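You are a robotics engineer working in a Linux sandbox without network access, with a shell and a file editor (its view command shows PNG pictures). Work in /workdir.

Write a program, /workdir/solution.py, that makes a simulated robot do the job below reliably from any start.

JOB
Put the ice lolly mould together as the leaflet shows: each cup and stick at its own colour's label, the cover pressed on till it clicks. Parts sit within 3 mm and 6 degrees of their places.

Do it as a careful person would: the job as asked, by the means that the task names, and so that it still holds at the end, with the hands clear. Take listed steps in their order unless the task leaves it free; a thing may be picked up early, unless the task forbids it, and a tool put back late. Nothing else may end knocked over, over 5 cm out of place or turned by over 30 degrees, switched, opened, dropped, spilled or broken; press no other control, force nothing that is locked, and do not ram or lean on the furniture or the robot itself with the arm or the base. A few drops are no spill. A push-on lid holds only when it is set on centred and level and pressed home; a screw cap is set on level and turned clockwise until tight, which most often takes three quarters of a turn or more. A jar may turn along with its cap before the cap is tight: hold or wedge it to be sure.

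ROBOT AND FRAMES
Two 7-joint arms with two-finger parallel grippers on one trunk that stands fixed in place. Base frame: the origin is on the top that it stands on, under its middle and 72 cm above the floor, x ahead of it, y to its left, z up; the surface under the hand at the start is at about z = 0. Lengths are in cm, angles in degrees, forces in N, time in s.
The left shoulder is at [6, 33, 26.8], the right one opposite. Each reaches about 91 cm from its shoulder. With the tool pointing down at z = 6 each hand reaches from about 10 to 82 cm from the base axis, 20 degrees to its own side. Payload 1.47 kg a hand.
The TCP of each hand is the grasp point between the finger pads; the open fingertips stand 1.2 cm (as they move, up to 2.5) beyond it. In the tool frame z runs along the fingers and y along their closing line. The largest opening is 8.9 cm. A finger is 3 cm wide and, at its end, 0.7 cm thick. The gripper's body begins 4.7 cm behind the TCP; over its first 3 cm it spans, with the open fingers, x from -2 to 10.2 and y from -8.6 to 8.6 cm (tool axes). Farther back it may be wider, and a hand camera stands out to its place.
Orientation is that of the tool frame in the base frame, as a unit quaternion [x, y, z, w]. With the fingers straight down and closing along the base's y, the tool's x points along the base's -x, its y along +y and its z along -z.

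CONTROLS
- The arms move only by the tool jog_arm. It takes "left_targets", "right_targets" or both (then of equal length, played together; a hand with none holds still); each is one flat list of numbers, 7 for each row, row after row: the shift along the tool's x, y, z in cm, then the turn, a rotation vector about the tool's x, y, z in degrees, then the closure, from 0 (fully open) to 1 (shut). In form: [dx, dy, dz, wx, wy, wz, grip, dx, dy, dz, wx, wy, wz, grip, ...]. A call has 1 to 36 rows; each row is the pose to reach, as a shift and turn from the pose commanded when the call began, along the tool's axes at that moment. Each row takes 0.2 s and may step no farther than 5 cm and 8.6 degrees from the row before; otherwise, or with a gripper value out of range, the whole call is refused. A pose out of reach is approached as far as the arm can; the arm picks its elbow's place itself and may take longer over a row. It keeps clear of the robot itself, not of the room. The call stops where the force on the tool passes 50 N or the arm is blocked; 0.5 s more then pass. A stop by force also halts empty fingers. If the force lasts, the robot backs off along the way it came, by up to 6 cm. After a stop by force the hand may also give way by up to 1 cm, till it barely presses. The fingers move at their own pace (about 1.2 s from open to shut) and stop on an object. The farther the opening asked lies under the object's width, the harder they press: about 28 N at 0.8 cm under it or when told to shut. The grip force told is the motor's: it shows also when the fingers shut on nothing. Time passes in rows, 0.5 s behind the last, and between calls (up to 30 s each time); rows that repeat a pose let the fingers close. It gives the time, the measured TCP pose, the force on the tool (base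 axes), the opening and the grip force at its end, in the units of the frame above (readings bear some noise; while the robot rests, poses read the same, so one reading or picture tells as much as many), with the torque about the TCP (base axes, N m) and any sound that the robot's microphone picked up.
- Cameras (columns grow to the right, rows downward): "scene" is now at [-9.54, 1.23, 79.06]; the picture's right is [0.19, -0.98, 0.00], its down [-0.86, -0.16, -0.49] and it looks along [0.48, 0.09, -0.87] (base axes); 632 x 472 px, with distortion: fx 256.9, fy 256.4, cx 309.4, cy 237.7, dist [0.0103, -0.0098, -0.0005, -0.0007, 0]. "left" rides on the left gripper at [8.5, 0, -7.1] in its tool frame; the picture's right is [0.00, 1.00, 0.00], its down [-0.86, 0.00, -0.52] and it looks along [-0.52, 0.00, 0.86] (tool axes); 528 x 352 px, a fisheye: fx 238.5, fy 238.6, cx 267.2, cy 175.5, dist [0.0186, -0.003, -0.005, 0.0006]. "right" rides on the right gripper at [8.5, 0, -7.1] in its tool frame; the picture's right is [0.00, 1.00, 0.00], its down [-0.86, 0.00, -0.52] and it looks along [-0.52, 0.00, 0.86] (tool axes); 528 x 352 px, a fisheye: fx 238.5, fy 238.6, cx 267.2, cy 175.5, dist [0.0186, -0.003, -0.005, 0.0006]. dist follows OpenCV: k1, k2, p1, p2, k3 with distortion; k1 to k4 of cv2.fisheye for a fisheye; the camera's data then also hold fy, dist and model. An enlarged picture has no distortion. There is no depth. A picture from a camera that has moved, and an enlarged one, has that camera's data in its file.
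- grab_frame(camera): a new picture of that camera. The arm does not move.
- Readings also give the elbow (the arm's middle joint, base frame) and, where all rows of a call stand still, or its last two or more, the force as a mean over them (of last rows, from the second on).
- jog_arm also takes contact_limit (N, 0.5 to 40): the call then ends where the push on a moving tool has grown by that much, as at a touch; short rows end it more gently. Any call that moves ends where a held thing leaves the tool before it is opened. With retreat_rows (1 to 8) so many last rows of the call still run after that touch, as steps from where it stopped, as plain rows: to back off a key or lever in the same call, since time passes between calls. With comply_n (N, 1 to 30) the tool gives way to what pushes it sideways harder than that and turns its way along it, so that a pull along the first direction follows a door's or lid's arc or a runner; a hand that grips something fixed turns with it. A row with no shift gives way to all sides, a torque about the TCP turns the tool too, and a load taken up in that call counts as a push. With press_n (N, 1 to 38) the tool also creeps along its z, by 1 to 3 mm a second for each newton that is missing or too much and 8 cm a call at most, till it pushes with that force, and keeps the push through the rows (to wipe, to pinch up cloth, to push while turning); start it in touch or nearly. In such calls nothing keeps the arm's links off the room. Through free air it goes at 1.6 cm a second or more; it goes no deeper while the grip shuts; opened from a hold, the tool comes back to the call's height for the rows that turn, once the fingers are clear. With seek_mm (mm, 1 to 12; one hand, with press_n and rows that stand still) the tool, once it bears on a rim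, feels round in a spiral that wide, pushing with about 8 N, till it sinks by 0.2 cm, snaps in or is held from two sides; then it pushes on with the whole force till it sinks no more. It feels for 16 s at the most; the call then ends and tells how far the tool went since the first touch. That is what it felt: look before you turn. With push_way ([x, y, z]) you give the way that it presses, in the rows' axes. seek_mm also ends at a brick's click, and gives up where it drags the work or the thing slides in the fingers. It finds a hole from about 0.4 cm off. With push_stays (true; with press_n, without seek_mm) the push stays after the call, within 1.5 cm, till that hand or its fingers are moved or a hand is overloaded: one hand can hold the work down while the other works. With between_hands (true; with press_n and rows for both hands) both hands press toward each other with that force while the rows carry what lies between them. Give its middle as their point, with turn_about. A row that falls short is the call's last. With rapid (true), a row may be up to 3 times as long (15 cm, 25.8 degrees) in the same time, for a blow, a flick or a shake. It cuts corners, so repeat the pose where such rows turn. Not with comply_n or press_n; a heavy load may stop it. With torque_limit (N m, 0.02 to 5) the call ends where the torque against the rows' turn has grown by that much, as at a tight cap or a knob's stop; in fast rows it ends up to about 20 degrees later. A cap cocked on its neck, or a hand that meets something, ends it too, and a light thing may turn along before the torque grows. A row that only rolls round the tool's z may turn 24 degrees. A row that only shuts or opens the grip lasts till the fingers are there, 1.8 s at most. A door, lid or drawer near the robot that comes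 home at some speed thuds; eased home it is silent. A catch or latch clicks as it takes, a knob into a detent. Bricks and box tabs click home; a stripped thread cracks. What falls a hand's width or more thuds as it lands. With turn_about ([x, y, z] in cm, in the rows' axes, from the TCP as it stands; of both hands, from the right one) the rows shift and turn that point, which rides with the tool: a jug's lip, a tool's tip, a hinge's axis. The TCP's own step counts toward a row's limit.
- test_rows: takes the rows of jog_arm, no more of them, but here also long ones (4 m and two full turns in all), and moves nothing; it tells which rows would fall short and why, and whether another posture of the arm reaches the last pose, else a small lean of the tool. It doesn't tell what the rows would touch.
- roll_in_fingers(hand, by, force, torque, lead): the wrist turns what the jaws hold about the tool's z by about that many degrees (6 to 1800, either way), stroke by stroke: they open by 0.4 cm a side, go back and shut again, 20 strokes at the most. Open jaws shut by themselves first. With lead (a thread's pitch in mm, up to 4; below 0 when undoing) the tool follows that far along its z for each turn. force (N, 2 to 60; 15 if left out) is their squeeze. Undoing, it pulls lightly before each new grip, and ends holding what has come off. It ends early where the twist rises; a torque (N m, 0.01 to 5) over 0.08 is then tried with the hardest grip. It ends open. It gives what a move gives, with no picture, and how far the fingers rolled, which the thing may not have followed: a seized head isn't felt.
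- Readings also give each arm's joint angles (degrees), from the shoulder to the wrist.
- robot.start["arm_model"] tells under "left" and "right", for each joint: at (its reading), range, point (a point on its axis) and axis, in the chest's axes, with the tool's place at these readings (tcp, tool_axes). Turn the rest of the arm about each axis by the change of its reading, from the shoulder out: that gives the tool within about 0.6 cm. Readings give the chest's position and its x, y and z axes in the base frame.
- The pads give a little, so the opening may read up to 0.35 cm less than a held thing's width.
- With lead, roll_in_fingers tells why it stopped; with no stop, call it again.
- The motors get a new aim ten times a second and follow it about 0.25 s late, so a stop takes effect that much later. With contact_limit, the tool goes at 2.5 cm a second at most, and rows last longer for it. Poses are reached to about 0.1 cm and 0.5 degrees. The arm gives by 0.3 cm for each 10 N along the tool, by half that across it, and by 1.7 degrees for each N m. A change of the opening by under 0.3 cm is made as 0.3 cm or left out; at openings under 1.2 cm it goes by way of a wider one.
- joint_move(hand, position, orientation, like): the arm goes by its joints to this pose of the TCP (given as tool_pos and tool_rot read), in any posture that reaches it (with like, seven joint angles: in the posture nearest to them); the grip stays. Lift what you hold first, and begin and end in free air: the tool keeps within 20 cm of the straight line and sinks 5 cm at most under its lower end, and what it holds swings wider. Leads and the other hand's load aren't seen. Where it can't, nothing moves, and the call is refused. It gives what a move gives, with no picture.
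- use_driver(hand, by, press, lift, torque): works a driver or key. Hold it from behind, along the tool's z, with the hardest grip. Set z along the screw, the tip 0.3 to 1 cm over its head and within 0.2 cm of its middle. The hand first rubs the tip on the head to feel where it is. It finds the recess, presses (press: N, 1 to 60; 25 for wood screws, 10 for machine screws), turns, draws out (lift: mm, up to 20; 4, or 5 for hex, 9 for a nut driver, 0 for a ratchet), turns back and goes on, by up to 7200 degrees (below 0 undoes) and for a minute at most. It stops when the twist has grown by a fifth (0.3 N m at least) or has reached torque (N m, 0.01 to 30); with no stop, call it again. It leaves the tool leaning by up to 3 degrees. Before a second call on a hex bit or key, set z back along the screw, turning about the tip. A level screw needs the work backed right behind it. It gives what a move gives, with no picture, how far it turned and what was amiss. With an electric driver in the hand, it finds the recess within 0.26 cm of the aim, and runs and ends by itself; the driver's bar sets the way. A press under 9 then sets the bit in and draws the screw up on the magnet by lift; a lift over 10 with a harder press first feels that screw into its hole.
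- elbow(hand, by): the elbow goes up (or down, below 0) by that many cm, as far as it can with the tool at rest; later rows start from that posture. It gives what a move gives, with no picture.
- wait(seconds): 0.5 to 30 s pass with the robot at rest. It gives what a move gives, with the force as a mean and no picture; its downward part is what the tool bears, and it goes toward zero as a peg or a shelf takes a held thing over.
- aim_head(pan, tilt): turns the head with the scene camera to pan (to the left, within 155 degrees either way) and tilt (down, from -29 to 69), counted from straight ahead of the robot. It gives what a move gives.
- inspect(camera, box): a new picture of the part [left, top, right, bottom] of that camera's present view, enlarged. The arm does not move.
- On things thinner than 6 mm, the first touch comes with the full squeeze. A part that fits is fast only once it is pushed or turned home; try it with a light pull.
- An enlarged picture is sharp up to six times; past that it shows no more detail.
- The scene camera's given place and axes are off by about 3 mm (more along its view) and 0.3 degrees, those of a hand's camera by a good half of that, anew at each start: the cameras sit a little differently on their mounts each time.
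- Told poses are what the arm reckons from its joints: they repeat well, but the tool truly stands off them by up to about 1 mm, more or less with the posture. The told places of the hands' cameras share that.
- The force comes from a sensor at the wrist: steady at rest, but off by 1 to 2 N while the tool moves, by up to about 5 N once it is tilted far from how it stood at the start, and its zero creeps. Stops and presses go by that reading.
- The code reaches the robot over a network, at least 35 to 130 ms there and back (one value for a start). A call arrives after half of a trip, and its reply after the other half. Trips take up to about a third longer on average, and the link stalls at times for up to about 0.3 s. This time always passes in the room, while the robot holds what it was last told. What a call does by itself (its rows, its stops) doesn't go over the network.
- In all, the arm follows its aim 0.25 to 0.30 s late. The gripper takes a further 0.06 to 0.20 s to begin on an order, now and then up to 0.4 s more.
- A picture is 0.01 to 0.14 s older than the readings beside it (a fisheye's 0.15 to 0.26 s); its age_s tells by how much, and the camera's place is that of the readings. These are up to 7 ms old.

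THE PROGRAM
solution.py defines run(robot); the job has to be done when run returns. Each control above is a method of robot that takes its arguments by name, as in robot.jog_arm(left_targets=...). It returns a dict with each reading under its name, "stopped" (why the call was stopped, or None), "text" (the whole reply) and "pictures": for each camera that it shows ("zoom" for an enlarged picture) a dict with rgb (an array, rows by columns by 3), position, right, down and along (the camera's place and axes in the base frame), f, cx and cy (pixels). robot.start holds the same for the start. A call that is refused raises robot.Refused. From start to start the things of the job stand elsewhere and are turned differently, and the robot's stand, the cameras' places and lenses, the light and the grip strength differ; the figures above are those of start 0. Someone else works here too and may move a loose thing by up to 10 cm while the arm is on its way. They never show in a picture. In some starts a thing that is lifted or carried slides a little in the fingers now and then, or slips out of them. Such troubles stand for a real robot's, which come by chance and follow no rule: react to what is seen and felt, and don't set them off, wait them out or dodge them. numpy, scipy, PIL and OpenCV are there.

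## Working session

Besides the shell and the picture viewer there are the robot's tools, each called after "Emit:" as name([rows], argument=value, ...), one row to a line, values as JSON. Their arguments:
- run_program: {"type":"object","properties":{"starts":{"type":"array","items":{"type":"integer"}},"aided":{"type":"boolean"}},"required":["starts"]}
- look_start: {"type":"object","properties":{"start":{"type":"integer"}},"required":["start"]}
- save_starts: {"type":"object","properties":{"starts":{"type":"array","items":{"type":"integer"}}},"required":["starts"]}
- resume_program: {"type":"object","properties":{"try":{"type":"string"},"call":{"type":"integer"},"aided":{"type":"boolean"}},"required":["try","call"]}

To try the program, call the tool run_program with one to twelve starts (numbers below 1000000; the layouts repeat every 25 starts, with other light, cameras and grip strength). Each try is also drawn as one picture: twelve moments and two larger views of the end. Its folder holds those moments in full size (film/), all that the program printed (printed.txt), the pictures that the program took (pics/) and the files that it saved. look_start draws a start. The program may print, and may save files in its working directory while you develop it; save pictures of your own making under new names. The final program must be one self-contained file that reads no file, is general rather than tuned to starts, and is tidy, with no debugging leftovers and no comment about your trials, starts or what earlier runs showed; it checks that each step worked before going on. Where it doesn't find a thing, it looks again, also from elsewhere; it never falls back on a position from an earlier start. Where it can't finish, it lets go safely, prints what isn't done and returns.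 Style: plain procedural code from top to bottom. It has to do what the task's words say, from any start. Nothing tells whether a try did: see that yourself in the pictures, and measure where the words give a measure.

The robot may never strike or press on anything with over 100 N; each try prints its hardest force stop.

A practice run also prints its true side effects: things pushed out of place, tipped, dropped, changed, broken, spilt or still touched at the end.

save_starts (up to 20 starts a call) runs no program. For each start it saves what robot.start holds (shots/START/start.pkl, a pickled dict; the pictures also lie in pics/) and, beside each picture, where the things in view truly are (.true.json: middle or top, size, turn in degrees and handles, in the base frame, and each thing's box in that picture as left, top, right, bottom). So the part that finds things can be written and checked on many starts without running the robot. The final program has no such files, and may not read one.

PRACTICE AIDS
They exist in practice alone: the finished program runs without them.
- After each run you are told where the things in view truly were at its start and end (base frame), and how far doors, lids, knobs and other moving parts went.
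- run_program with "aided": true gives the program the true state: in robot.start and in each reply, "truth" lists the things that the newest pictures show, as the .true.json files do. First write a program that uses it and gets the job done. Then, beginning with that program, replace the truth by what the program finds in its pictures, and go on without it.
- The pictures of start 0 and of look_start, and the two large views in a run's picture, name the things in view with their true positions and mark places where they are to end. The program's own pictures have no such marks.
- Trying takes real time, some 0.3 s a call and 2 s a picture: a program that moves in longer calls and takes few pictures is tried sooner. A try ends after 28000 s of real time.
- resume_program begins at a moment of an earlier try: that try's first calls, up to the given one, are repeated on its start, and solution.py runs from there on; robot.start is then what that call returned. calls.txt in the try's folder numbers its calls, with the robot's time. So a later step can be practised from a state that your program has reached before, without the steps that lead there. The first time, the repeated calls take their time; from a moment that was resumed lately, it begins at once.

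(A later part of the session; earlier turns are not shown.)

```bash
cd /workdir; mkdir -p tmp; cat > tmp/summ.py <<'E'
import json,pickle,glob
from PIL import Image
for s in range(25):
    try: T={}
    except: pass
    for c in ['scene','left','right']:
        try:
            for t in json.load(open(f'shots/{s}/pics/000_{c}.true.json'))['things']: T[t['name']]=t
        except Exception as e: pass
    if not T: continue
    d=pickle.load(open(f'shots/{s}/start.pkl','rb'))
    print('start',s,d['left_tool_pos'],d['right_tool_pos'],d['head pan, tilt'],d['chest position'], d['pictures']['scene']['position'])
    for n in sorted(T,key=lambda n:n.split()[-1]): t=T[n]; print('   ',n,t['centre'],t['size'],t['yaw'],t['tilt'])
E
python3 tmp/summ.py
```

```text
start 0 [37.26, 11.98, 33.35] [39.15, -24.57, 30.07] [10.7, 60.8] [0.01, -0.01, 26.82] [-9.54  1.23 79.06]
    lolly mould cover [16.4, 15.6, 1.0] [23.4, 5.6, 1.9] 89.0 0
    orange lolly cup [30.8, 51.3, 3.8] [3.3, 5.5, 7.6] 3.0 0
    green lolly cup [35.7, 40.4, 3.8] [3.3, 5.5, 7.6] 168.0 0
    purple lolly cup [26.6, 35.5, 3.8] [3.3, 5.5, 7.6] 107.0 0
    yellow lolly cup [48.7, 35.9, 3.8] [3.3, 5.5, 7.6] 180.0 0
    leaflet [64.3, 22.3, 13.3] [42.0, 19.3, 26.5] -89.0 0
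    ice lolly rack [39.6, 9.4, 4.7] [24.0, 9.6, 9.4] -15.0 0
    wooden drying stand [49.4, -14.1, 2.9] [21.0, 8.0, 5.8] -85.0 0
    orange lolly stick [49.6, -16.6, 5.2] [2.8, 4.8, 9.2] -85.0 0
    green lolly stick [26.2, -8.2, 1.6] [2.8, 4.8, 9.2] 28.0 104
    purple lolly stick [50.0, -21.6, 5.2] [2.8, 4.8, 9.2] -85.0 0
    yellow lolly stick [49.2, -11.6, 5.2] [2.8, 4.8, 9.2] -85.0 0
start 1 [38.61, 6.62, 34.06] [45.99, -30.06, 26.64] [10.4, 61.8] [0.02, -0.01, 26.8] [-9.64  1.17 78.95]
    lolly mould cover [19.7, 9.5, 1.0] [23.4, 5.6, 1.9] 110.0 0
    orange lolly cup [35.3, 41.9, 3.8] [3.3, 5.5, 7.6] 11.0 0
    green lolly cup [43.6, 28.3, 3.8] [3.3, 5.5, 7.6] 158.0 0
    purple lolly cup [26.0, 26.4, 3.8] [3.3, 5.5, 7.6] -37.0 0
    yellow lolly cup [39.4, 52.9, 3.8] [3.3, 5.5, 7.6] -43.0 0
    leaflet [62.3, 11.4, 13.3] [42.0, 19.3, 26.5] -91.0 0
    ice lolly rack [38.1, 9.7, 4.7] [24.0, 9.6, 9.4] 87.0 0
    wooden drying stand [37.2, -15.6, 2.9] [21.0, 8.0, 5.8] -83.0 0
    orange lolly stick [37.5, -18.1, 5.2] [2.8, 4.8, 9.2] -83.0 0
    green lolly stick [36.2, -8.1, 5.2] [2.8, 4.8, 9.2] -83.0 0
    purple lolly stick [50.5, -33.7, 1.6] [2.8, 4.8, 9.2] 53.0 104
    yellow lolly stick [36.8, -13.1, 5.2] [2.8, 4.8, 9.2] -83.0 0
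start 2 [45.28, 9.45, 26.3] [32.44, -21.82, 37.13] [5.9, 60.3] [-0.01, 0.01, 26.79] [-9.41  0.69 79.12]
    lolly mould cover [19.8, 6.7, 1.0] [23.4, 5.6, 1.9] -65.0 0
    orange lolly cup [16.3, 24.8, 3.8] [3.3, 5.5, 7.6] -80.0 0
    green lolly cup [38.4, 28.6, 3.8] [3.3, 5.5, 7.6] 98.0 0
    purple lolly cup [24.3, 25.4, 3.8] [3.3, 5.5, 7.6] 32.0 0
    yellow lolly cup [54.6, 34.5, 3.8] [3.3, 5.5, 7.6] -114.0 0
    leaflet [64.4, 5.4, 13.3] [42.0, 19.3, 26.5] -90.0 0
    ice lolly rack [44.8, 11.4, 4.7] [24.0, 9.6, 9.4] -85.0 0
    wooden drying stand [45.4, -20.8, 2.9] [21.0, 8.0, 5.8] -104.0 0
    orange lolly stick [44.8, -23.2, 5.2] [2.8, 4.8, 9.2] -104.0 0
    green lolly stick [33.6, -9.3, 1.6] [2.8, 4.8, 9.2] 100.0 104
    purple lolly stick [43.6, -28.1, 5.2] [2.8, 4.8, 9.2] -104.0 0
    yellow lolly stick [46.1, -18.4, 5.2] [2.8, 4.8, 9.2] -104.0 0
start 3 [36.6, 13.85, 31.87] [38.69, -25.39, 33.93] [17.2, 55.2] [0.0, -0.01, 26.81] [-9.13  2.13 79.74]
    lolly mould cover [30.9, 6.1, 1.0] [23.4, 5.6, 1.9] 88.0 0
    orange lolly cup [36.7, 56.6, 3.8] [3.3, 5.5, 7.6] 42.0 0
    green lolly cup [33.2, 25.5, 3.8] [3.3, 5.5, 7.6] 77.0 0
    purple lolly cup [28.8, 37.9, 3.8] [3.3, 5.5, 7.6] -179.0 0
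    yellow lolly cup [54.6, 42.2, 3.8] [3.3, 5.5, 7.6] -30.0 0
    leaflet [63.9, 14.0, 13.3] [42.0, 19.3, 26.5] -89.0 0
    ice lolly rack [45.0, 13.9, 4.7] [24.0, 9.6, 9.4] 97.0 0
    wooden drying stand [44.2, -15.3, 2.9] [21.0, 8.0, 5.8] -106.0 0
    orange lolly stick [43.6, -17.7, 5.2] [2.8, 4.8, 9.2] -106.0 0
    green lolly stick [46.3, -8.1, 5.2] [2.8, 4.8, 9.2] -106.0 0
    purple lolly stick [42.2, -22.5, 5.2] [2.8, 4.8, 9.2] -106.0 0
    yellow lolly stick [44.9, -12.9, 5.2] [2.8, 4.8, 9.2] -106.0 0
start 4 [35.61, 16.3, 37.06] [35.53, -16.53, 35.93] [11.6, 62.8] [0.0, -0.01, 26.82] [-9.79  1.27 78.83]
    lolly mould cover [15.2, 10.5, 1.0] [23.4, 5.6, 1.9] -114.0 0
    orange lolly cup [24.7, 31.9, 3.8] [3.3, 5.5, 7.6] 154.0 0
    green lolly cup [49.0, 19.3, 3.8] [3.3, 5.5, 7.6] -160.0 0
    purple lolly cup [34.1, 39.0, 3.8] [3.3, 5.5, 7.6] 14.0 0
    yellow lolly cup [47.8, 37.3, 3.8] [3.3, 5.5, 7.6] 91.0 0
    leaflet [63.9, 15.9, 13.3] [42.0, 19.3, 26.5] -89.0 0
    ice lolly rack [37.4, 20.0, 4.7] [24.0, 9.6, 9.4] -80.0 0
    wooden drying stand [45.9, -11.8, 2.9] [21.0, 8.0, 5.8] -90.0 0
    orange lolly stick [45.9, -14.3, 5.2] [2.8, 4.8, 9.2] -90.0 0
    green lolly stick [45.8, -4.3, 5.2] [2.8, 4.8, 9.2] -90.0 0
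    purple lolly stick [45.9, -19.3, 5.2] [2.8, 4.8, 9.2] -90.0 0
    yellow lolly stick [45.9, -9.3, 5.2] [2.8, 4.8, 9.2] -90.0 0
start 5 [43.62, 15.37, 27.21] [37.56, -27.06, 29.86] [5.4, 60.9] [-0.01, -0.0, 26.78] [-9.47  0.62 79.04]
    lolly mould cover [18.7, 16.4, 1.0] [23.4, 5.6, 1.9] 97.0 0
    orange lolly cup [22.5, 40.1, 3.8] [3.3, 5.5, 7.6] 54.0 0
    green lolly cup [47.9, 37.2, 3.8] [3.3, 5.5, 7.6] -70.0 0
    purple lolly cup [47.1, 28.5, 3.8] [3.3, 5.5, 7.6] -71.0 0
    yellow lolly cup [31.2, 47.1, 3.8] [3.3, 5.5, 7.6] 115.0 0
    leaflet [64.0, 13.8, 13.3] [42.0, 19.3, 26.5] -88.0 0
    ice lolly rack [36.0, 12.8, 4.7] [24.0, 9.6, 9.4] -97.0 0
    wooden drying stand [39.5, -12.0, 2.9] [21.0, 8.0, 5.8] -90.0 0
    orange lolly stick [39.5, -14.5, 5.2] [2.8, 4.8, 9.2] -90.0 0
    green lolly stick [39.5, -4.5, 5.2] [2.8, 4.8, 9.2] -90.0 0
    purple lolly stick [34.3, -32.1, 1.6] [2.8, 4.8, 9.2] 151.0 104
    yellow lolly stick [39.5, -9.5, 5.2] [2.8, 4.8, 9.2] -90.0 0
start 6 [46.25, -0.69, 29.11] [25.41, -38.62, 32.97] [1.4, 66.8] [0.0, -0.0, 26.79] [-10.15   0.14  78.42]
    lolly mould cover [14.8, 20.6, 1.0] [23.4, 5.6, 1.9] 38.0 0
    orange lolly cup [42.8, 30.9, 3.8] [3.3, 5.5, 7.6] -103.0 0
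    green lolly cup [42.6, 7.3, 3.8] [3.3, 5.5, 7.6] 42.0 0
    purple lolly cup [36.3, 22.5, 3.8] [3.3, 5.5, 7.6] -175.0 0
    yellow lolly cup [47.2, 19.7, 3.8] [3.3, 5.5, 7.6] 41.0 0
    leaflet [45.7, -15.1, 13.3] [42.0, 19.3, 26.5] -136.0 0
    ice lolly rack [28.4, -8.1, 4.7] [24.0, 9.6, 9.4] -137.0 0
    wooden drying stand [6.2, -12.1, 2.9] [21.0, 8.0, 5.8] -139.0 0
    orange lolly stick [4.3, -13.7, 5.2] [2.8, 4.8, 9.2] -139.0 0
    green lolly stick [11.9, -7.2, 5.2] [2.8, 4.8, 9.2] -139.0 0
    yellow lolly stick [8.1, -10.5, 5.2] [2.8, 4.8, 9.2] -139.0 0
start 7 [43.13, 16.84, 29.82] [41.07, -21.16, 29.17] [7.0, 61.2] [0.0, 0.01, 26.78] [-9.53  0.8  79.02]
    lolly mould cover [17.8, 16.9, 1.0] [23.4, 5.6, 1.9] 80.0 0
    orange lolly cup [42.1, 43.1, 3.8] [3.3, 5.5, 7.6] -72.0 0
    green lolly cup [46.4, 27.7, 3.8] [3.3, 5.5, 7.6] 163.0 0
    purple lolly cup [32.9, 34.7, 3.8] [3.3, 5.5, 7.6] -25.0 0
    yellow lolly cup [42.5, 51.5, 3.8] [3.3, 5.5, 7.6] 133.0 0
    leaflet [61.9, 18.6, 13.3] [42.0, 19.3, 26.5] -90.0 0
    ice lolly rack [36.5, 16.3, 4.7] [24.0, 9.6, 9.4] 89.0 0
    wooden drying stand [38.2, -10.9, 2.9] [21.0, 8.0, 5.8] -59.0 0
    orange lolly stick [39.5, -13.0, 5.2] [2.8, 4.8, 9.2] -59.0 0
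    green lolly stick [34.4, -4.4, 5.2] [2.8, 4.8, 9.2] -59.0 0
    purple lolly stick [33.0, -29.8, 1.6] [2.8, 4.8, 9.2] 68.0 104
    yellow lolly stick [36.9, -8.7, 5.2] [2.8, 4.8, 9.2] -59.0 0
start 8 [36.72, 13.66, 32.64] [36.05, -15.24, 36.78] [14.8, 58.2] [-0.01, -0.0, 26.79] [-9.36  1.76 79.36]
    lolly mould cover [21.5, 24.2, 1.0] [23.4, 5.6, 1.9] 85.0 0
    orange lolly cup [27.2, 44.8, 3.8] [3.3, 5.5, 7.6] 24.0 0
    green lolly cup [49.0, 28.9, 3.8] [3.3, 5.5, 7.6] 141.0 0
    purple lolly cup [38.0, 37.6, 3.8] [3.3, 5.5, 7.6] -105.0 0
    yellow lolly cup [35.9, 47.6, 3.8] [3.3, 5.5, 7.6] 79.0 0
    leaflet [64.3, 17.7, 13.3] [42.0, 19.3, 26.5] -88.0 0
    ice lolly rack [39.5, 17.0, 4.7] [24.0, 9.6, 9.4] -90.0 0
    wooden drying stand [43.5, -14.3, 2.9] [21.0, 8.0, 5.8] -84.0 0
    orange lolly stick [43.8, -16.8, 5.2] [2.8, 4.8, 9.2] -84.0 0
    green lolly stick [38.4, 1.4, 1.6] [2.8, 4.8, 9.2] 0.0 104
    purple lolly stick [44.3, -21.7, 5.2] [2.8, 4.8, 9.2] -84.0 0
    yellow lolly stick [43.3, -11.8, 5.2] [2.8, 4.8, 9.2] -84.0 0
start 9 [31.64, -5.11, 37.1] [42.95, -47.46, 27.05] [1.2, 62.5] [0.01, 0.0, 26.81] [-9.63  0.14 78.87]
    lolly mould cover [21.8, 1.2, 1.0] [23.4, 5.6, 1.9] -139.0 0
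    orange lolly cup [23.7, 35.1, 3.8] [3.3, 5.5, 7.6] 21.0 0
    green lolly cup [41.8, 16.9, 3.8] [3.3, 5.5, 7.6] 77.0 0
    purple lolly cup [27.3, 22.0, 3.8] [3.3, 5.5, 7.6] -64.0 0
    yellow lolly cup [42.7, 30.3, 3.8] [3.3, 5.5, 7.6] 169.0 0
    leaflet [62.5, -10.8, 13.3] [42.0, 19.3, 26.5] -83.0 0
    ice lolly rack [41.3, -3.4, 4.7] [24.0, 9.6, 9.4] -88.0 0
    wooden drying stand [42.4, -33.4, 2.9] [21.0, 8.0, 5.8] -76.0 0
    orange lolly stick [43.0, -35.8, 5.2] [2.8, 4.8, 9.2] -76.0 0
    green lolly stick [40.7, -26.1, 5.2] [2.8, 4.8, 9.2] -76.0 0
    purple lolly stick [24.9, -36.3, 1.6] [2.8, 4.8, 9.2] -111.0 104
    yellow lolly stick [41.8, -31.0, 5.2] [2.8, 4.8, 9.2] -76.0 0
start 10 [36.92, 13.1, 33.04] [36.24, -14.81, 33.99] [14.0, 62.2] [0.0, 0.0, 26.79] [-9.78  1.55 78.9 ]
    lolly mould cover [19.3, 17.5, 1.0] [23.4, 5.6, 1.9] 146.0 0
    orange lolly cup [31.3, 49.3, 3.8] [3.3, 5.5, 7.6] 110.0 0
    green lolly cup [44.0, 39.2, 3.8] [3.3, 5.5, 7.6] 48.0 0
    purple lolly cup [29.1, 30.5, 3.8] [3.3, 5.5, 7.6] -83.0 0
    yellow lolly cup [44.8, 55.0, 3.8] [3.3, 5.5, 7.6] 126.0 0
    leaflet [61.6, 24.5, 13.3] [42.0, 19.3, 26.5] -84.0 0
    ice lolly rack [42.2, 20.6, 4.7] [24.0, 9.6, 9.4] -92.0 0
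    wooden drying stand [43.0, -14.7, 2.9] [21.0, 8.0, 5.8] -64.0 0
    orange lolly stick [44.1, -16.9, 5.2] [2.8, 4.8, 9.2] -64.0 0
    green lolly stick [39.8, -7.9, 5.2] [2.8, 4.8, 9.2] -64.0 0
    purple lolly stick [46.3, -21.4, 5.2] [2.8, 4.8, 9.2] -64.0 0
    yellow lolly stick [41.9, -12.4, 5.2] [2.8, 4.8, 9.2] -64.0 0
start 11 [36.99, 13.07, 33.74] [33.66, -20.0, 34.78] [15.4, 58.5] [-0.01, 0.0, 26.8] [-9.41  1.82 79.33]
    lolly mould cover [23.8, 9.9, 1.0] [23.4, 5.6, 1.9] -98.0 0
    orange lolly cup [25.8, 33.5, 3.8] [3.3, 5.5, 7.6] 148.0 0
    green lolly cup [47.2, 38.4, 3.8] [3.3, 5.5, 7.6] -77.0 0
    purple lolly cup [36.7, 36.1, 3.8] [3.3, 5.5, 7.6] -174.0 0
    yellow lolly cup [32.0, 61.1, 3.8] [3.3, 5.5, 7.6] -71.0 0
    leaflet [63.9, 17.0, 13.3] [42.0, 19.3, 26.5] -90.0 0
    ice lolly rack [42.1, 14.8, 4.7] [24.0, 9.6, 9.4] 123.0 0
    wooden drying stand [42.7, -10.8, 2.9] [21.0, 8.0, 5.8] -107.0 0
    orange lolly stick [42.0, -13.2, 5.2] [2.8, 4.8, 9.2] -107.0 0
    green lolly stick [45.0, -3.7, 5.2] [2.8, 4.8, 9.2] -107.0 0
    purple lolly stick [53.9, -28.8, 1.6] [2.8, 4.8, 9.2] 50.0 104
    yellow lolly stick [43.5, -8.4, 5.2] [2.8, 4.8, 9.2] -107.0 0
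start 12 [38.93, 3.26, 30.94] [35.77, -29.4, 37.01] [4.7, 62.8] [0.0, 0.0, 26.8] [-9.69  0.52 78.84]
    lolly mould cover [18.5, 5.5, 1.0] [23.4, 5.6, 1.9] -63.0 0
    orange lolly cup [23.1, 27.7, 3.8] [3.3, 5.5, 7.6] -177.0 0
    green lolly cup [47.0, 19.9, 3.8] [3.3, 5.5, 7.6] -112.0 0
    purple lolly cup [35.1, 29.0, 3.8] [3.3, 5.5, 7.6] 79.0 0
    yellow lolly cup [39.1, 39.3, 3.8] [3.3, 5.5, 7.6] -93.0 0
    leaflet [63.9, 7.0, 13.3] [42.0, 19.3, 26.5] -90.0 0
    ice lolly rack [39.7, 3.2, 4.7] [24.0, 9.6, 9.4] 91.0 0
    wooden drying stand [39.5, -21.9, 2.9] [21.0, 8.0, 5.8] -111.0 0
    orange lolly stick [38.6, -24.3, 5.2] [2.8, 4.8, 9.2] -111.0 0
    green lolly stick [42.3, -14.9, 5.2] [2.8, 4.8, 9.2] -111.0 0
    purple lolly stick [36.8, -28.9, 5.2] [2.8, 4.8, 9.2] -111.0 0
    yellow lolly stick [40.4, -19.6, 5.2] [2.8, 4.8, 9.2] -111.0 0
start 13 [45.37, -9.1, 26.53] [33.69, -46.93, 37.08] [-4.2, 57.4] [-0.01, -0.0, 26.82] [-9.06 -0.5  79.47]
    lolly mould cover [27.3, 2.8, 1.0] [23.4, 5.6, 1.9] -87.0 0
    orange lolly cup [44.2, 34.8, 3.8] [3.3, 5.5, 7.6] 49.0 0
    green lolly cup [37.7, 17.9, 3.8] [3.3, 5.5, 7.6] -8.0 0
    purple lolly cup [23.3, 19.9, 3.8] [3.3, 5.5, 7.6] 143.0 0
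    yellow lolly cup [62.0, 28.8, 3.8] [3.3, 5.5, 7.6] 164.0 0
    leaflet [58.8, 2.2, 13.3] [42.0, 19.3, 26.5] -92.0 0
    ice lolly rack [40.1, -3.5, 4.7] [24.0, 9.6, 9.4] -99.0 0
    wooden drying stand [33.9, -30.8, 2.9] [21.0, 8.0, 5.8] -127.0 0
    orange lolly stick [32.4, -32.8, 5.2] [2.8, 4.8, 9.2] -127.0 0
    green lolly stick [38.4, -24.8, 5.2] [2.8, 4.8, 9.2] -127.0 0
    purple lolly stick [32.9, -46.9, 1.6] [2.8, 4.8, 9.2] -89.0 104
    yellow lolly stick [35.4, -28.8, 5.2] [2.8, 4.8, 9.2] -127.0 0
start 14 [38.45, -7.5, 31.45] [40.44, -46.59, 32.53] [-14.8, 58.4] [-0.01, 0.01, 26.8] [-9.38 -1.75 79.34]
    lolly mould cover [24.9, -9.4, 1.0] [23.4, 5.6, 1.9] -92.0 0
    orange lolly cup [29.7, 8.5, 3.8] [3.3, 5.5, 7.6] -98.0 0
    green lolly cup [61.5, 12.3, 3.8] [3.3, 5.5, 7.6] -14.0 0
    purple lolly cup [37.8, 9.9, 3.8] [3.3, 5.5, 7.6] -65.0 0
    yellow lolly cup [54.2, 24.8, 3.8] [3.3, 5.5, 7.6] 126.0 0
    leaflet [60.6, -23.7, 13.3] [42.0, 19.3, 26.5] -89.0 0
    ice lolly rack [42.1, -16.5, 4.7] [24.0, 9.6, 9.4] -88.0 0
    wooden drying stand [36.3, -45.0, 2.9] [21.0, 8.0, 5.8] -60.0 0
    orange lolly stick [37.5, -47.2, 5.2] [2.8, 4.8, 9.2] -60.0 0
    green lolly stick [32.6, -38.5, 5.2] [2.8, 4.8, 9.2] -60.0 0
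    purple lolly stick [40.0, -51.5, 5.2] [2.8, 4.8, 9.2] -60.0 0
    yellow lolly stick [35.1, -42.9, 5.2] [2.8, 4.8, 9.2] -60.0 0
start 15 [36.37, 14.47, 33.93] [35.74, -15.94, 33.9] [13.2, 60.8] [-0.0, -0.0, 26.79] [-9.6   1.51 79.06]
    lolly mould cover [18.0, 19.1, 1.0] [23.4, 5.6, 1.9] 7.0 0
    orange lolly cup [41.8, 52.4, 3.8] [3.3, 5.5, 7.6] 169.0 0
    green lolly cup [41.2, 36.4, 3.8] [3.3, 5.5, 7.6] 160.0 0
    purple lolly cup [26.9, 30.0, 3.8] [3.3, 5.5, 7.6] -30.0 0
    yellow lolly cup [51.6, 49.4, 3.8] [3.3, 5.5, 7.6] -124.0 0
    leaflet [62.6, 23.7, 13.3] [42.0, 19.3, 26.5] -91.0 0
    ice lolly rack [41.6, 15.4, 4.7] [24.0, 9.6, 9.4] -92.0 0
    wooden drying stand [49.3, -12.8, 2.9] [21.0, 8.0, 5.8] -116.0 0
    orange lolly stick [48.2, -15.0, 5.2] [2.8, 4.8, 9.2] -116.0 0
    green lolly stick [52.6, -6.1, 5.2] [2.8, 4.8, 9.2] -116.0 0
    purple lolly stick [45.9, -19.5, 5.2] [2.8, 4.8, 9.2] -116.0 0
    yellow lolly stick [50.4, -10.6, 5.2] [2.8, 4.8, 9.2] -116.0 0
start 16 [37.88, 10.24, 34.23] [38.18, -26.08, 29.67] [7.4, 62.4] [0.01, 0.01, 26.8] [-9.67  0.83 78.88]
    lolly mould cover [20.8, 3.8, 1.0] [23.4, 5.6, 1.9] -155.0 0
    orange lolly cup [38.6, 50.4, 3.8] [3.3, 5.5, 7.6] -137.0 0
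    green lolly cup [29.6, 26.7, 3.8] [3.3, 5.5, 7.6] 144.0 0
    purple lolly cup [36.1, 37.2, 3.8] [3.3, 5.5, 7.6] 66.0 0
    yellow lolly cup [48.5, 32.6, 3.8] [3.3, 5.5, 7.6] -43.0 0
    leaflet [64.6, 8.6, 13.3] [42.0, 19.3, 26.5] -89.0 0
    ice lolly rack [42.9, 9.2, 4.7] [24.0, 9.6, 9.4] 105.0 0
    wooden drying stand [39.5, -17.0, 2.9] [21.0, 8.0, 5.8] -90.0 0
    orange lolly stick [39.5, -19.5, 5.2] [2.8, 4.8, 9.2] -90.0 0
    green lolly stick [39.5, -9.5, 5.2] [2.8, 4.8, 9.2] -90.0 0
    purple lolly stick [33.0, -32.2, 1.6] [2.8, 4.8, 9.2] -171.0 104
    yellow lolly stick [39.5, -14.5, 5.2] [2.8, 4.8, 9.2] -90.0 0
start 17 [52.78, 3.6, 28.59] [46.27, -41.63, 29.05] [4.8, 61.8] [0.01, 0.0, 26.8] [-9.56  0.54 78.96]
    lolly mould cover [19.8, 10.4, 1.0] [23.4, 5.6, 1.9] 56.0 0
    orange lolly cup [46.0, 45.0, 3.8] [3.3, 5.5, 7.6] 121.0 0
    green lolly cup [46.2, 25.0, 3.8] [3.3, 5.5, 7.6] 151.0 0
    purple lolly cup [28.3, 31.1, 3.8] [3.3, 5.5, 7.6] -162.0 0
    yellow lolly cup [52.0, 33.8, 3.8] [3.3, 5.5, 7.6] 104.0 0
    leaflet [64.4, 5.5, 13.3] [42.0, 19.3, 26.5] -89.0 0
    ice lolly rack [35.1, 8.9, 4.7] [24.0, 9.6, 9.4] -90.0 0
    wooden drying stand [41.2, -20.2, 2.9] [21.0, 8.0, 5.8] -74.0 0
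    orange lolly stick [41.8, -22.6, 5.2] [2.8, 4.8, 9.2] -74.0 0
    green lolly stick [39.1, -13.0, 5.2] [2.8, 4.8, 9.2] -74.0 0
    purple lolly stick [53.6, -35.3, 1.6] [2.8, 4.8, 9.2] -3.0 104
    yellow lolly stick [40.5, -17.8, 5.2] [2.8, 4.8, 9.2] -74.0 0
start 18 [37.47, 11.4, 35.13] [35.05, -17.4, 34.44] [14.7, 63.0] [0.01, -0.0, 26.8] [-9.9   1.61 78.81]
    lolly mould cover [19.2, 11.8, 1.0] [23.4, 5.6, 1.9] -49.0 0
    orange lolly cup [23.3, 47.0, 3.8] [3.3, 5.5, 7.6] 139.0 0
    green lolly cup [30.2, 29.3, 3.8] [3.3, 5.5, 7.6] -141.0 0
    purple lolly cup [22.7, 37.6, 3.8] [3.3, 5.5, 7.6] -5.0 0
    yellow lolly cup [38.3, 43.8, 3.8] [3.3, 5.5, 7.6] -109.0 0
    leaflet [58.3, 8.3, 13.3] [42.0, 19.3, 26.5] -90.0 0
    ice lolly rack [41.0, 14.7, 4.7] [24.0, 9.6, 9.4] 90.0 0
    wooden drying stand [40.9, -11.3, 2.9] [21.0, 8.0, 5.8] -83.0 0
    orange lolly stick [41.3, -13.8, 5.2] [2.8, 4.8, 9.2] -83.0 0
    green lolly stick [40.0, -3.9, 5.2] [2.8, 4.8, 9.2] -83.0 0
    purple lolly stick [41.9, -18.8, 5.2] [2.8, 4.8, 9.2] -83.0 0
    yellow lolly stick [40.6, -8.8, 5.2] [2.8, 4.8, 9.2] -83.0 0
start 19 [38.38, -7.75, 31.39] [38.43, -51.28, 33.78] [-2.6, 62.6] [0.0, 0.01, 26.81] [-9.64 -0.28 78.86]
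    lolly mould cover [17.5, -9.2, 1.0] [23.4, 5.6, 1.9] 78.0 0
    orange lolly cup [37.2, 25.6, 3.8] [3.3, 5.5, 7.6] -107.0 0
    green lolly cup [44.8, 14.1, 3.8] [3.3, 5.5, 7.6] 108.0 0
    purple lolly cup [20.7, 11.1, 3.8] [3.3, 5.5, 7.6] 92.0 0
    yellow lolly cup [30.6, 36.6, 3.8] [3.3, 5.5, 7.6] -121.0 0
    leaflet [64.5, -1.3, 13.3] [42.0, 19.3, 26.5] -90.0 0
    ice lolly rack [39.2, -4.5, 4.7] [24.0, 9.6, 9.4] 87.0 0
    wooden drying stand [44.4, -31.3, 2.9] [21.0, 8.0, 5.8] -70.0 0
    orange lolly stick [31.7, -32.1, 1.6] [2.8, 4.8, 9.2] 173.0 104
    green lolly stick [41.9, -24.2, 5.2] [2.8, 4.8, 9.2] -70.0 0
    purple lolly stick [45.5, -52.6, 1.6] [2.8, 4.8, 9.2] -5.0 104
    yellow lolly stick [43.6, -28.9, 5.2] [2.8, 4.8, 9.2] -70.0 0
start 20 [38.84, -5.16, 33.29] [35.87, -53.09, 32.04] [-4.8, 59.3] [-0.01, 0.01, 26.8] [-9.28 -0.55 79.24]
    lolly mould cover [23.8, -7.4, 1.0] [23.4, 5.6, 1.9] -85.0 0
    orange lolly cup [23.8, 28.8, 3.8] [3.3, 5.5, 7.6] -148.0 0
    green lolly cup [41.3, 17.5, 3.8] [3.3, 5.5, 7.6] -168.0 0
    purple lolly cup [33.7, 21.5, 3.8] [3.3, 5.5, 7.6] -130.0 0
    yellow lolly cup [52.5, 28.6, 3.8] [3.3, 5.5, 7.6] -107.0 0
    leaflet [58.7, -13.1, 13.3] [42.0, 19.3, 26.5] -96.0 0
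    ice lolly rack [39.4, -3.3, 4.7] [24.0, 9.6, 9.4] -88.0 0
    wooden drying stand [37.0, -30.2, 2.9] [21.0, 8.0, 5.8] -109.0 0
    orange lolly stick [36.1, -32.5, 5.2] [2.8, 4.8, 9.2] -109.0 0
    green lolly stick [39.4, -23.1, 5.2] [2.8, 4.8, 9.2] -109.0 0
    purple lolly stick [36.8, -46.3, 1.6] [2.8, 4.8, 9.2] -176.0 104
    yellow lolly stick [37.8, -27.8, 5.2] [2.8, 4.8, 9.2] -109.0 0
start 21 [36.1, 15.12, 32.38] [42.6, -17.97, 28.43] [10.6, 61.7] [-0.01, 0.01, 26.81] [-9.64  1.19 78.96]
    lolly mould cover [19.1, 13.7, 1.0] [23.4, 5.6, 1.9] 140.0 0
    orange lolly cup [24.7, 49.6, 3.8] [3.3, 5.5, 7.6] -167.0 0
    green lolly cup [37.1, 35.8, 3.8] [3.3, 5.5, 7.6] -86.0 0
    purple lolly cup [36.8, 43.8, 3.8] [3.3, 5.5, 7.6] 68.0 0
    yellow lolly cup [51.2, 49.2, 3.8] [3.3, 5.5, 7.6] 130.0 0
    leaflet [64.6, 18.4, 13.3] [42.0, 19.3, 26.5] -90.0 0
    ice lolly rack [40.4, 15.0, 4.7] [24.0, 9.6, 9.4] -93.0 0
    wooden drying stand [37.7, -10.7, 2.9] [21.0, 8.0, 5.8] -68.0 0
    orange lolly stick [38.7, -13.0, 5.2] [2.8, 4.8, 9.2] -68.0 0
    green lolly stick [34.9, -3.8, 5.2] [2.8, 4.8, 9.2] -68.0 0
    purple lolly stick [50.3, -27.4, 1.6] [2.8, 4.8, 9.2] -137.0 104
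    yellow lolly stick [36.8, -8.4, 5.2] [2.8, 4.8, 9.2] -68.0 0
start 22 [38.4, -7.55, 35.16] [34.09, -44.31, 37.04] [-0.5, 64.3] [-0.01, -0.0, 26.78] [-9.850e+00 -5.000e-02  7.868e+01]
    lolly mould cover [18.6, 1.9, 1.0] [23.4, 5.6, 1.9] -160.0 0
    orange lolly cup [27.8, 23.4, 3.8] [3.3, 5.5, 7.6] 32.0 0
    green lolly cup [37.5, 12.8, 3.8] [3.3, 5.5, 7.6] -47.0 0
    purple lolly cup [23.0, 16.2, 3.8] [3.3, 5.5, 7.6] 97.0 0
    yellow lolly cup [40.4, 29.7, 3.8] [3.3, 5.5, 7.6] 27.0 0
    leaflet [62.7, -9.1, 13.3] [42.0, 19.3, 26.5] -89.0 0
    ice lolly rack [42.2, -6.2, 4.7] [24.0, 9.6, 9.4] -90.0 0
    wooden drying stand [39.8, -33.8, 2.9] [21.0, 8.0, 5.8] -92.0 0
    orange lolly stick [23.5, -35.1, 1.6] [2.8, 4.8, 9.2] 150.0 104
    green lolly stick [40.1, -26.4, 5.2] [2.8, 4.8, 9.2] -92.0 0
    purple lolly stick [39.6, -41.3, 5.2] [2.8, 4.8, 9.2] -92.0 0
    yellow lolly stick [39.9, -31.3, 5.2] [2.8, 4.8, 9.2] -92.0 0
start 23 [37.3, 11.99, 34.01] [33.2, -20.86, 37.09] [1.9, 61.8] [-0.01, -0.01, 26.81] [-9.54  0.21 78.96]
    lolly mould cover [19.8, 14.2, 1.0] [23.4, 5.6, 1.9] -110.0 0
    orange lolly cup [27.4, 40.8, 3.8] [3.3, 5.5, 7.6] -75.0 0
    green lolly cup [49.5, 24.8, 3.8] [3.3, 5.5, 7.6] -21.0 0
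    purple lolly cup [24.7, 30.9, 3.8] [3.3, 5.5, 7.6] 91.0 0
    yellow lolly cup [48.7, 46.7, 3.8] [3.3, 5.5, 7.6] 12.0 0
    leaflet [63.9, 17.0, 13.3] [42.0, 19.3, 26.5] -90.0 0
    ice lolly rack [39.9, 18.0, 4.7] [24.0, 9.6, 9.4] -92.0 0
    wooden drying stand [38.8, -9.4, 2.9] [21.0, 8.0, 5.8] -82.0 0
    orange lolly stick [39.1, -11.9, 5.2] [2.8, 4.8, 9.2] -82.0 0
    green lolly stick [37.8, -2.0, 5.2] [2.8, 4.8, 9.2] -82.0 0
    purple lolly stick [33.5, -28.5, 1.6] [2.8, 4.8, 9.2] 38.0 104
    yellow lolly stick [38.4, -6.9, 5.2] [2.8, 4.8, 9.2] -82.0 0
start 24 [38.9, 4.67, 27.87] [40.76, -36.76, 26.76] [2.6, 59.5] [-0.0, 0.0, 26.81] [-9.29  0.31 79.21]
    lolly mould cover [19.1, 13.6, 1.0] [23.4, 5.6, 1.9] -103.0 0
    orange lolly cup [36.6, 36.9, 3.8] [3.3, 5.5, 7.6] -56.0 0
    green lolly cup [43.2, 28.8, 3.8] [3.3, 5.5, 7.6] 65.0 0
    purple lolly cup [31.2, 25.9, 3.8] [3.3, 5.5, 7.6] -96.0 0
    yellow lolly cup [59.2, 36.4, 3.8] [3.3, 5.5, 7.6] -82.0 0
    leaflet [63.9, 7.0, 13.3] [42.0, 19.3, 26.5] -90.0 0
    ice lolly rack [41.8, 7.2, 4.7] [24.0, 9.6, 9.4] -81.0 0
    wooden drying stand [41.4, -19.6, 2.9] [21.0, 8.0, 5.8] -100.0 0
    orange lolly stick [40.9, -22.1, 5.2] [2.8, 4.8, 9.2] -100.0 0
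    green lolly stick [42.6, -12.3, 5.2] [2.8, 4.8, 9.2] -100.0 0
    purple lolly stick [29.8, -35.9, 1.6] [2.8, 4.8, 9.2] -172.0 104
    yellow lolly stick [41.8, -17.2, 5.2] [2.8, 4.8, 9.2] -100.0 0
```

```bash
cd /workdir; cat > tmp/mont.py <<'E'
import pickle,numpy as np,cv2
for k,rng in enumerate([range(0,9),range(9,18),range(18,25)]):
    ims=[]
    for s in rng:
        d=pickle.load(open(f'shots/{s}/start.pkl','rb'))
        im=d['pictures']['scene']['rgb'][30:400,60:580].copy()
        cv2.putText(im,str(s),(5,25),0,0.8,(255,0,0),2)
        ims.append(im)
    while len(ims)<9: ims.append(ims[0]*0)
    M=np.vstack([np.hstack(ims[i*3:i*3+3]) for i in range(3)])
    cv2.imwrite(f'tmp/mont{k}.png',M[...,::-1])
E
python3 tmp/mont.py
cat > solution.py <<'E'
def run(robot):
    r = robot.jog_arm(left_targets=[v for i in range(1,8) for v in (0,4*i,0,0,0,0,0)])
    print(r['text'])
    print(r.keys(), r['pictures'].keys())
    r = robot.grab_frame(camera='scene')
    print(r['text'])
    for box in ([225,85,365,195],[225,85,295,140],[295,85,365,140],[225,135,295,195],[290,135,365,195],[270,170,360,265],[345,180,425,290],[235,250,330,305],[170,165,265,255]):
        r = robot.inspect(camera='scene', box=box)
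        print(r['text'], {k:(v if k!='rgb' else v.shape) for k,v in r['pictures']['zoom'].items()})
E
```

```text
(no output)
```

View /workdir/tmp/mont0.png

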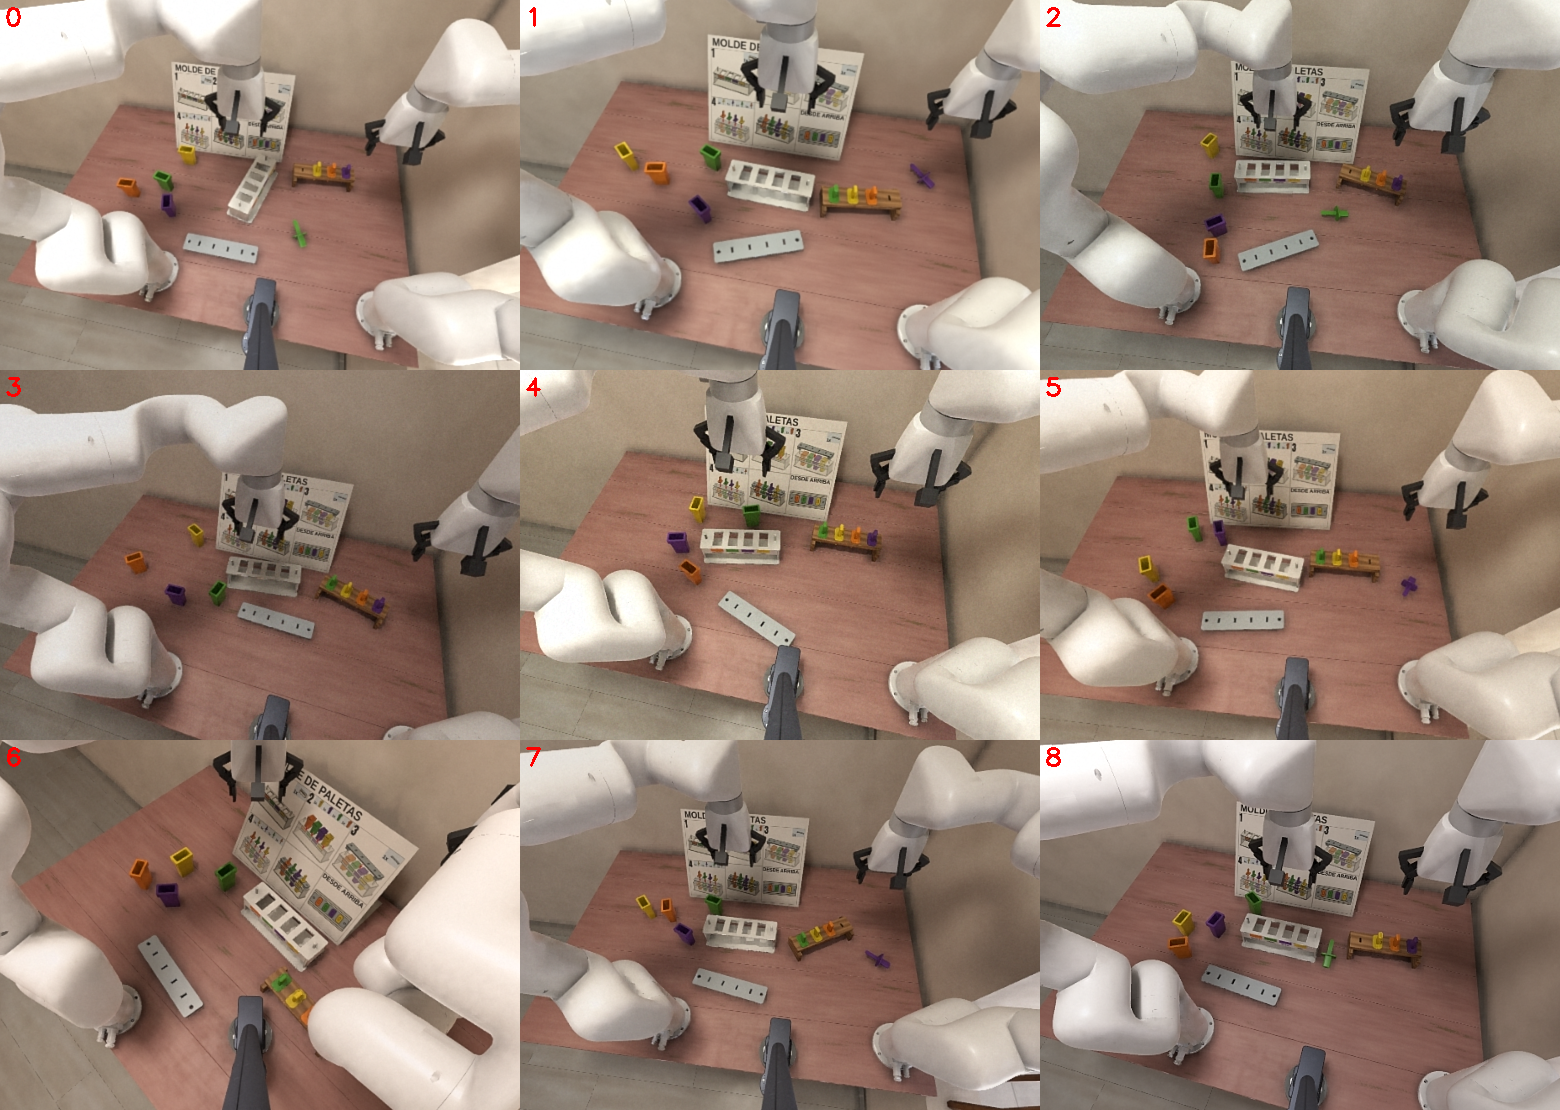

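View /workdir/tmp/mont1.png

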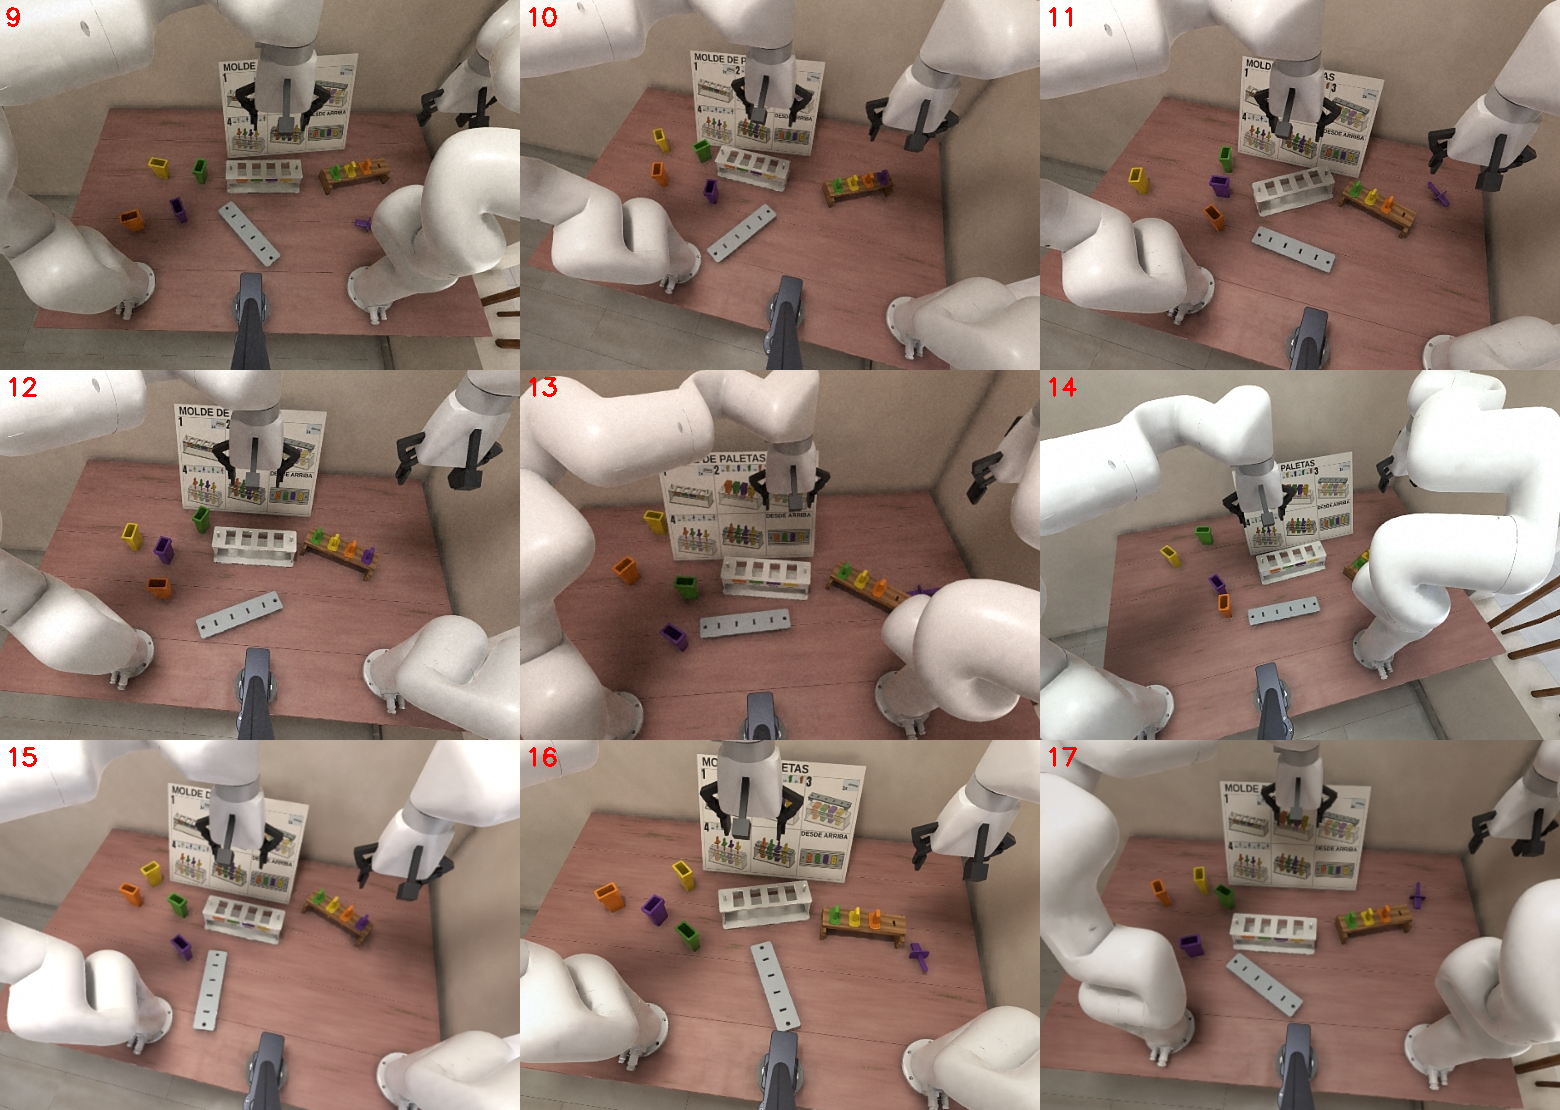

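Emit:
run_program(starts=[0], aided=true)

```text
start 0: the program ran to its end; ended at 3 s after 11 calls; force stops 0; side effects: none; picture: runs/004_start0/film.png
truly, at the start (base frame, cm): ice lolly rack middle [39.6, 9.4, 4.7], turned -15.0 degrees; orange lolly cup middle [30.8, 51.3, 3.8], turned 3.0 degrees; orange lolly stick middle [49.6, -16.6, 5.2], turned -85.0 degrees; green lolly cup middle [35.7, 40.4, 3.8], turned 168.0 degrees; green lolly stick middle [26.2, -8.2, 1.6], turned 28.0 degrees; purple lolly cup middle [26.6, 35.5, 3.8], turned 107.0 degrees; purple lolly stick middle [50.0, -21.6, 5.2], turned -85.0 degrees; yellow lolly cup middle [48.7, 35.9, 3.8], turned 180.0 degrees; yellow lolly stick middle [49.2, -11.6, 5.2], turned -85.0 degrees; lolly mould cover middle [16.4, 15.6, 1.0], turned 89.0 degrees; wooden drying stand middle [49.4, -14.1, 2.9], turned -85.0 degrees; leaflet middle [64.3, 22.3, 13.3], turned -89.0 degrees
truly, at the end (base frame, cm): ice lolly rack middle [39.6, 9.4, 4.7], turned -15.0 degrees; orange lolly cup middle [30.8, 51.3, 3.8], turned 3.0 degrees; orange lolly stick middle [49.6, -16.6, 5.2], turned -85.0 degrees; green lolly cup middle [35.7, 40.4, 3.8], turned 168.0 degrees; green lolly stick middle [26.2, -8.2, 1.6], turned 28.0 degrees; purple lolly cup middle [26.6, 35.5, 3.8], turned 107.0 degrees; purple lolly stick middle [50.0, -21.6, 5.2], turned -85.0 degrees; yellow lolly cup middle [48.7, 35.9, 3.8], turned 180.0 degrees; yellow lolly stick middle [49.2, -11.6, 5.2], turned -85.0 degrees; lolly mould cover middle [16.4, 15.6, 1.0], turned 89.0 degrees; wooden drying stand middle [49.4, -14.1, 2.9], turned -85.0 degrees; leaflet middle [64.3, 22.3, 13.3], turned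 -89.0 degrees
,  0.0906, -0.873 ]), 'f': 1104.2, 'cx': 377.4, 'cy': 655.7, 'age_s': 0.015, 'rgb': (472, 632, 3)}
8.61 times; it has an f, cx and cy of its own {'position': array([-9.54,  1.23, 79.06]), 'right': array([ 0.1858, -0.9826,  0.    ]), 'down': array([-0.8578, -0.1622, -0.4877]), 'along': array([ 0.4792,  0.0906, -0.873 ]), 'f': 2212.0, 'cx': 739.5, 'cy': 1312.8, 'age_s': 0.032, 'rgb': (472, 632, 3)}
8.61 times; it has an f, cx and cy of its own {'position': array([-9.54,  1.23, 79.06]), 'right': array([ 0.1858, -0.9826,  0.    ]), 'down': array([-0.8578, -0.1622, -0.4877]), 'along': array([ 0.4792,  0.0906, -0.873 ]), 'f': 2212.0, 'cx': 138.6, 'cy': 1313.5, 'age_s': 0.015, 'rgb': (472, 632, 3)}
7.87 times; it has an f, cx and cy of its own {'position': array([-9.54,  1.23, 79.06]), 'right': array([ 0.1858, -0.9826,  0.    ]), 'down': array([-0.8578, -0.1622, -0.4877]), 'along': array([ 0.4792,  0.0906, -0.873 ]), 'f': 2020.7, 'cx': 703.6, 'cy': 807.9, 'age_s': 0.032, 'rgb': (472, 632, 3)}
7.88 times; it has an f, cx and cy of its own {'position': array([-9.54,  1.23, 79.06]), 'right': array([ 0.1858, -0.9826,  0.    ]), 'down': array([-0.8578, -0.1622, -0.4877]), 'along': array([ 0.4792,  0.0906, -0.873 ]), 'f': 2023.7, 'cx': 173.5, 'cy': 809.1, 'age_s': 0.016, 'rgb': (472, 632, 3)}
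4.97 times; it has an f, cx and cy of its own {'position': array([-9.54,  1.23, 79.06]), 'right': array([ 0.1858, -0.9826,  0.    ]), 'down': array([-0.8578, -0.1622, -0.4877]), 'along': array([ 0.4792,  0.0906, -0.873 ]), 'f': 1276.0, 'cx': 288.0, 'cy': 336.5, 'age_s': 0.043, 'rgb': (472, 632, 3)}
4.28 times; it has an f, cx and cy of its own {'position': array([-9.54,  1.23, 79.06]), 'right': array([ 0.1858, -0.9826,  0.    ]), 'down': array([-0.8578, -0.1622, -0.4877]), 'along': array([ 0.4792,  0.0906, -0.873 ]), 'f': 1100.8, 'cx': -7.8, 'cy': 247.6, 'age_s': 0.016, 'rgb': (472, 632, 3)}
6.66 times; it has an f, cx and cy of its own {'position': array([-9.54,  1.23, 79.06]), 'right': array([ 0.1858, -0.9826,  0.    ]), 'down': array([-0.8578, -0.1622, -0.4877]), 'along': array([ 0.4792,  0.0906, -0.873 ]), 'f': 1710.3, 'cx': 494.8, 'cy': -29.2, 'age_s': 0.043, 'rgb': (472, 632, 3)}
5.25 times; it has an f, cx and cy of its own {'position': array([-9.54,  1.23, 79.06]), 'right': array([ 0.1858, -0.9826,  0.    ]), 'down': array([-0.8578, -0.1622, -0.4877]), 'along': array([ 0.4792,  0.0906, -0.873 ]), 'f': 1348.4, 'cx': 796.9, 'cy': 381.5, 'age_s': 0.027, 'rgb': (472, 632, 3)}
```

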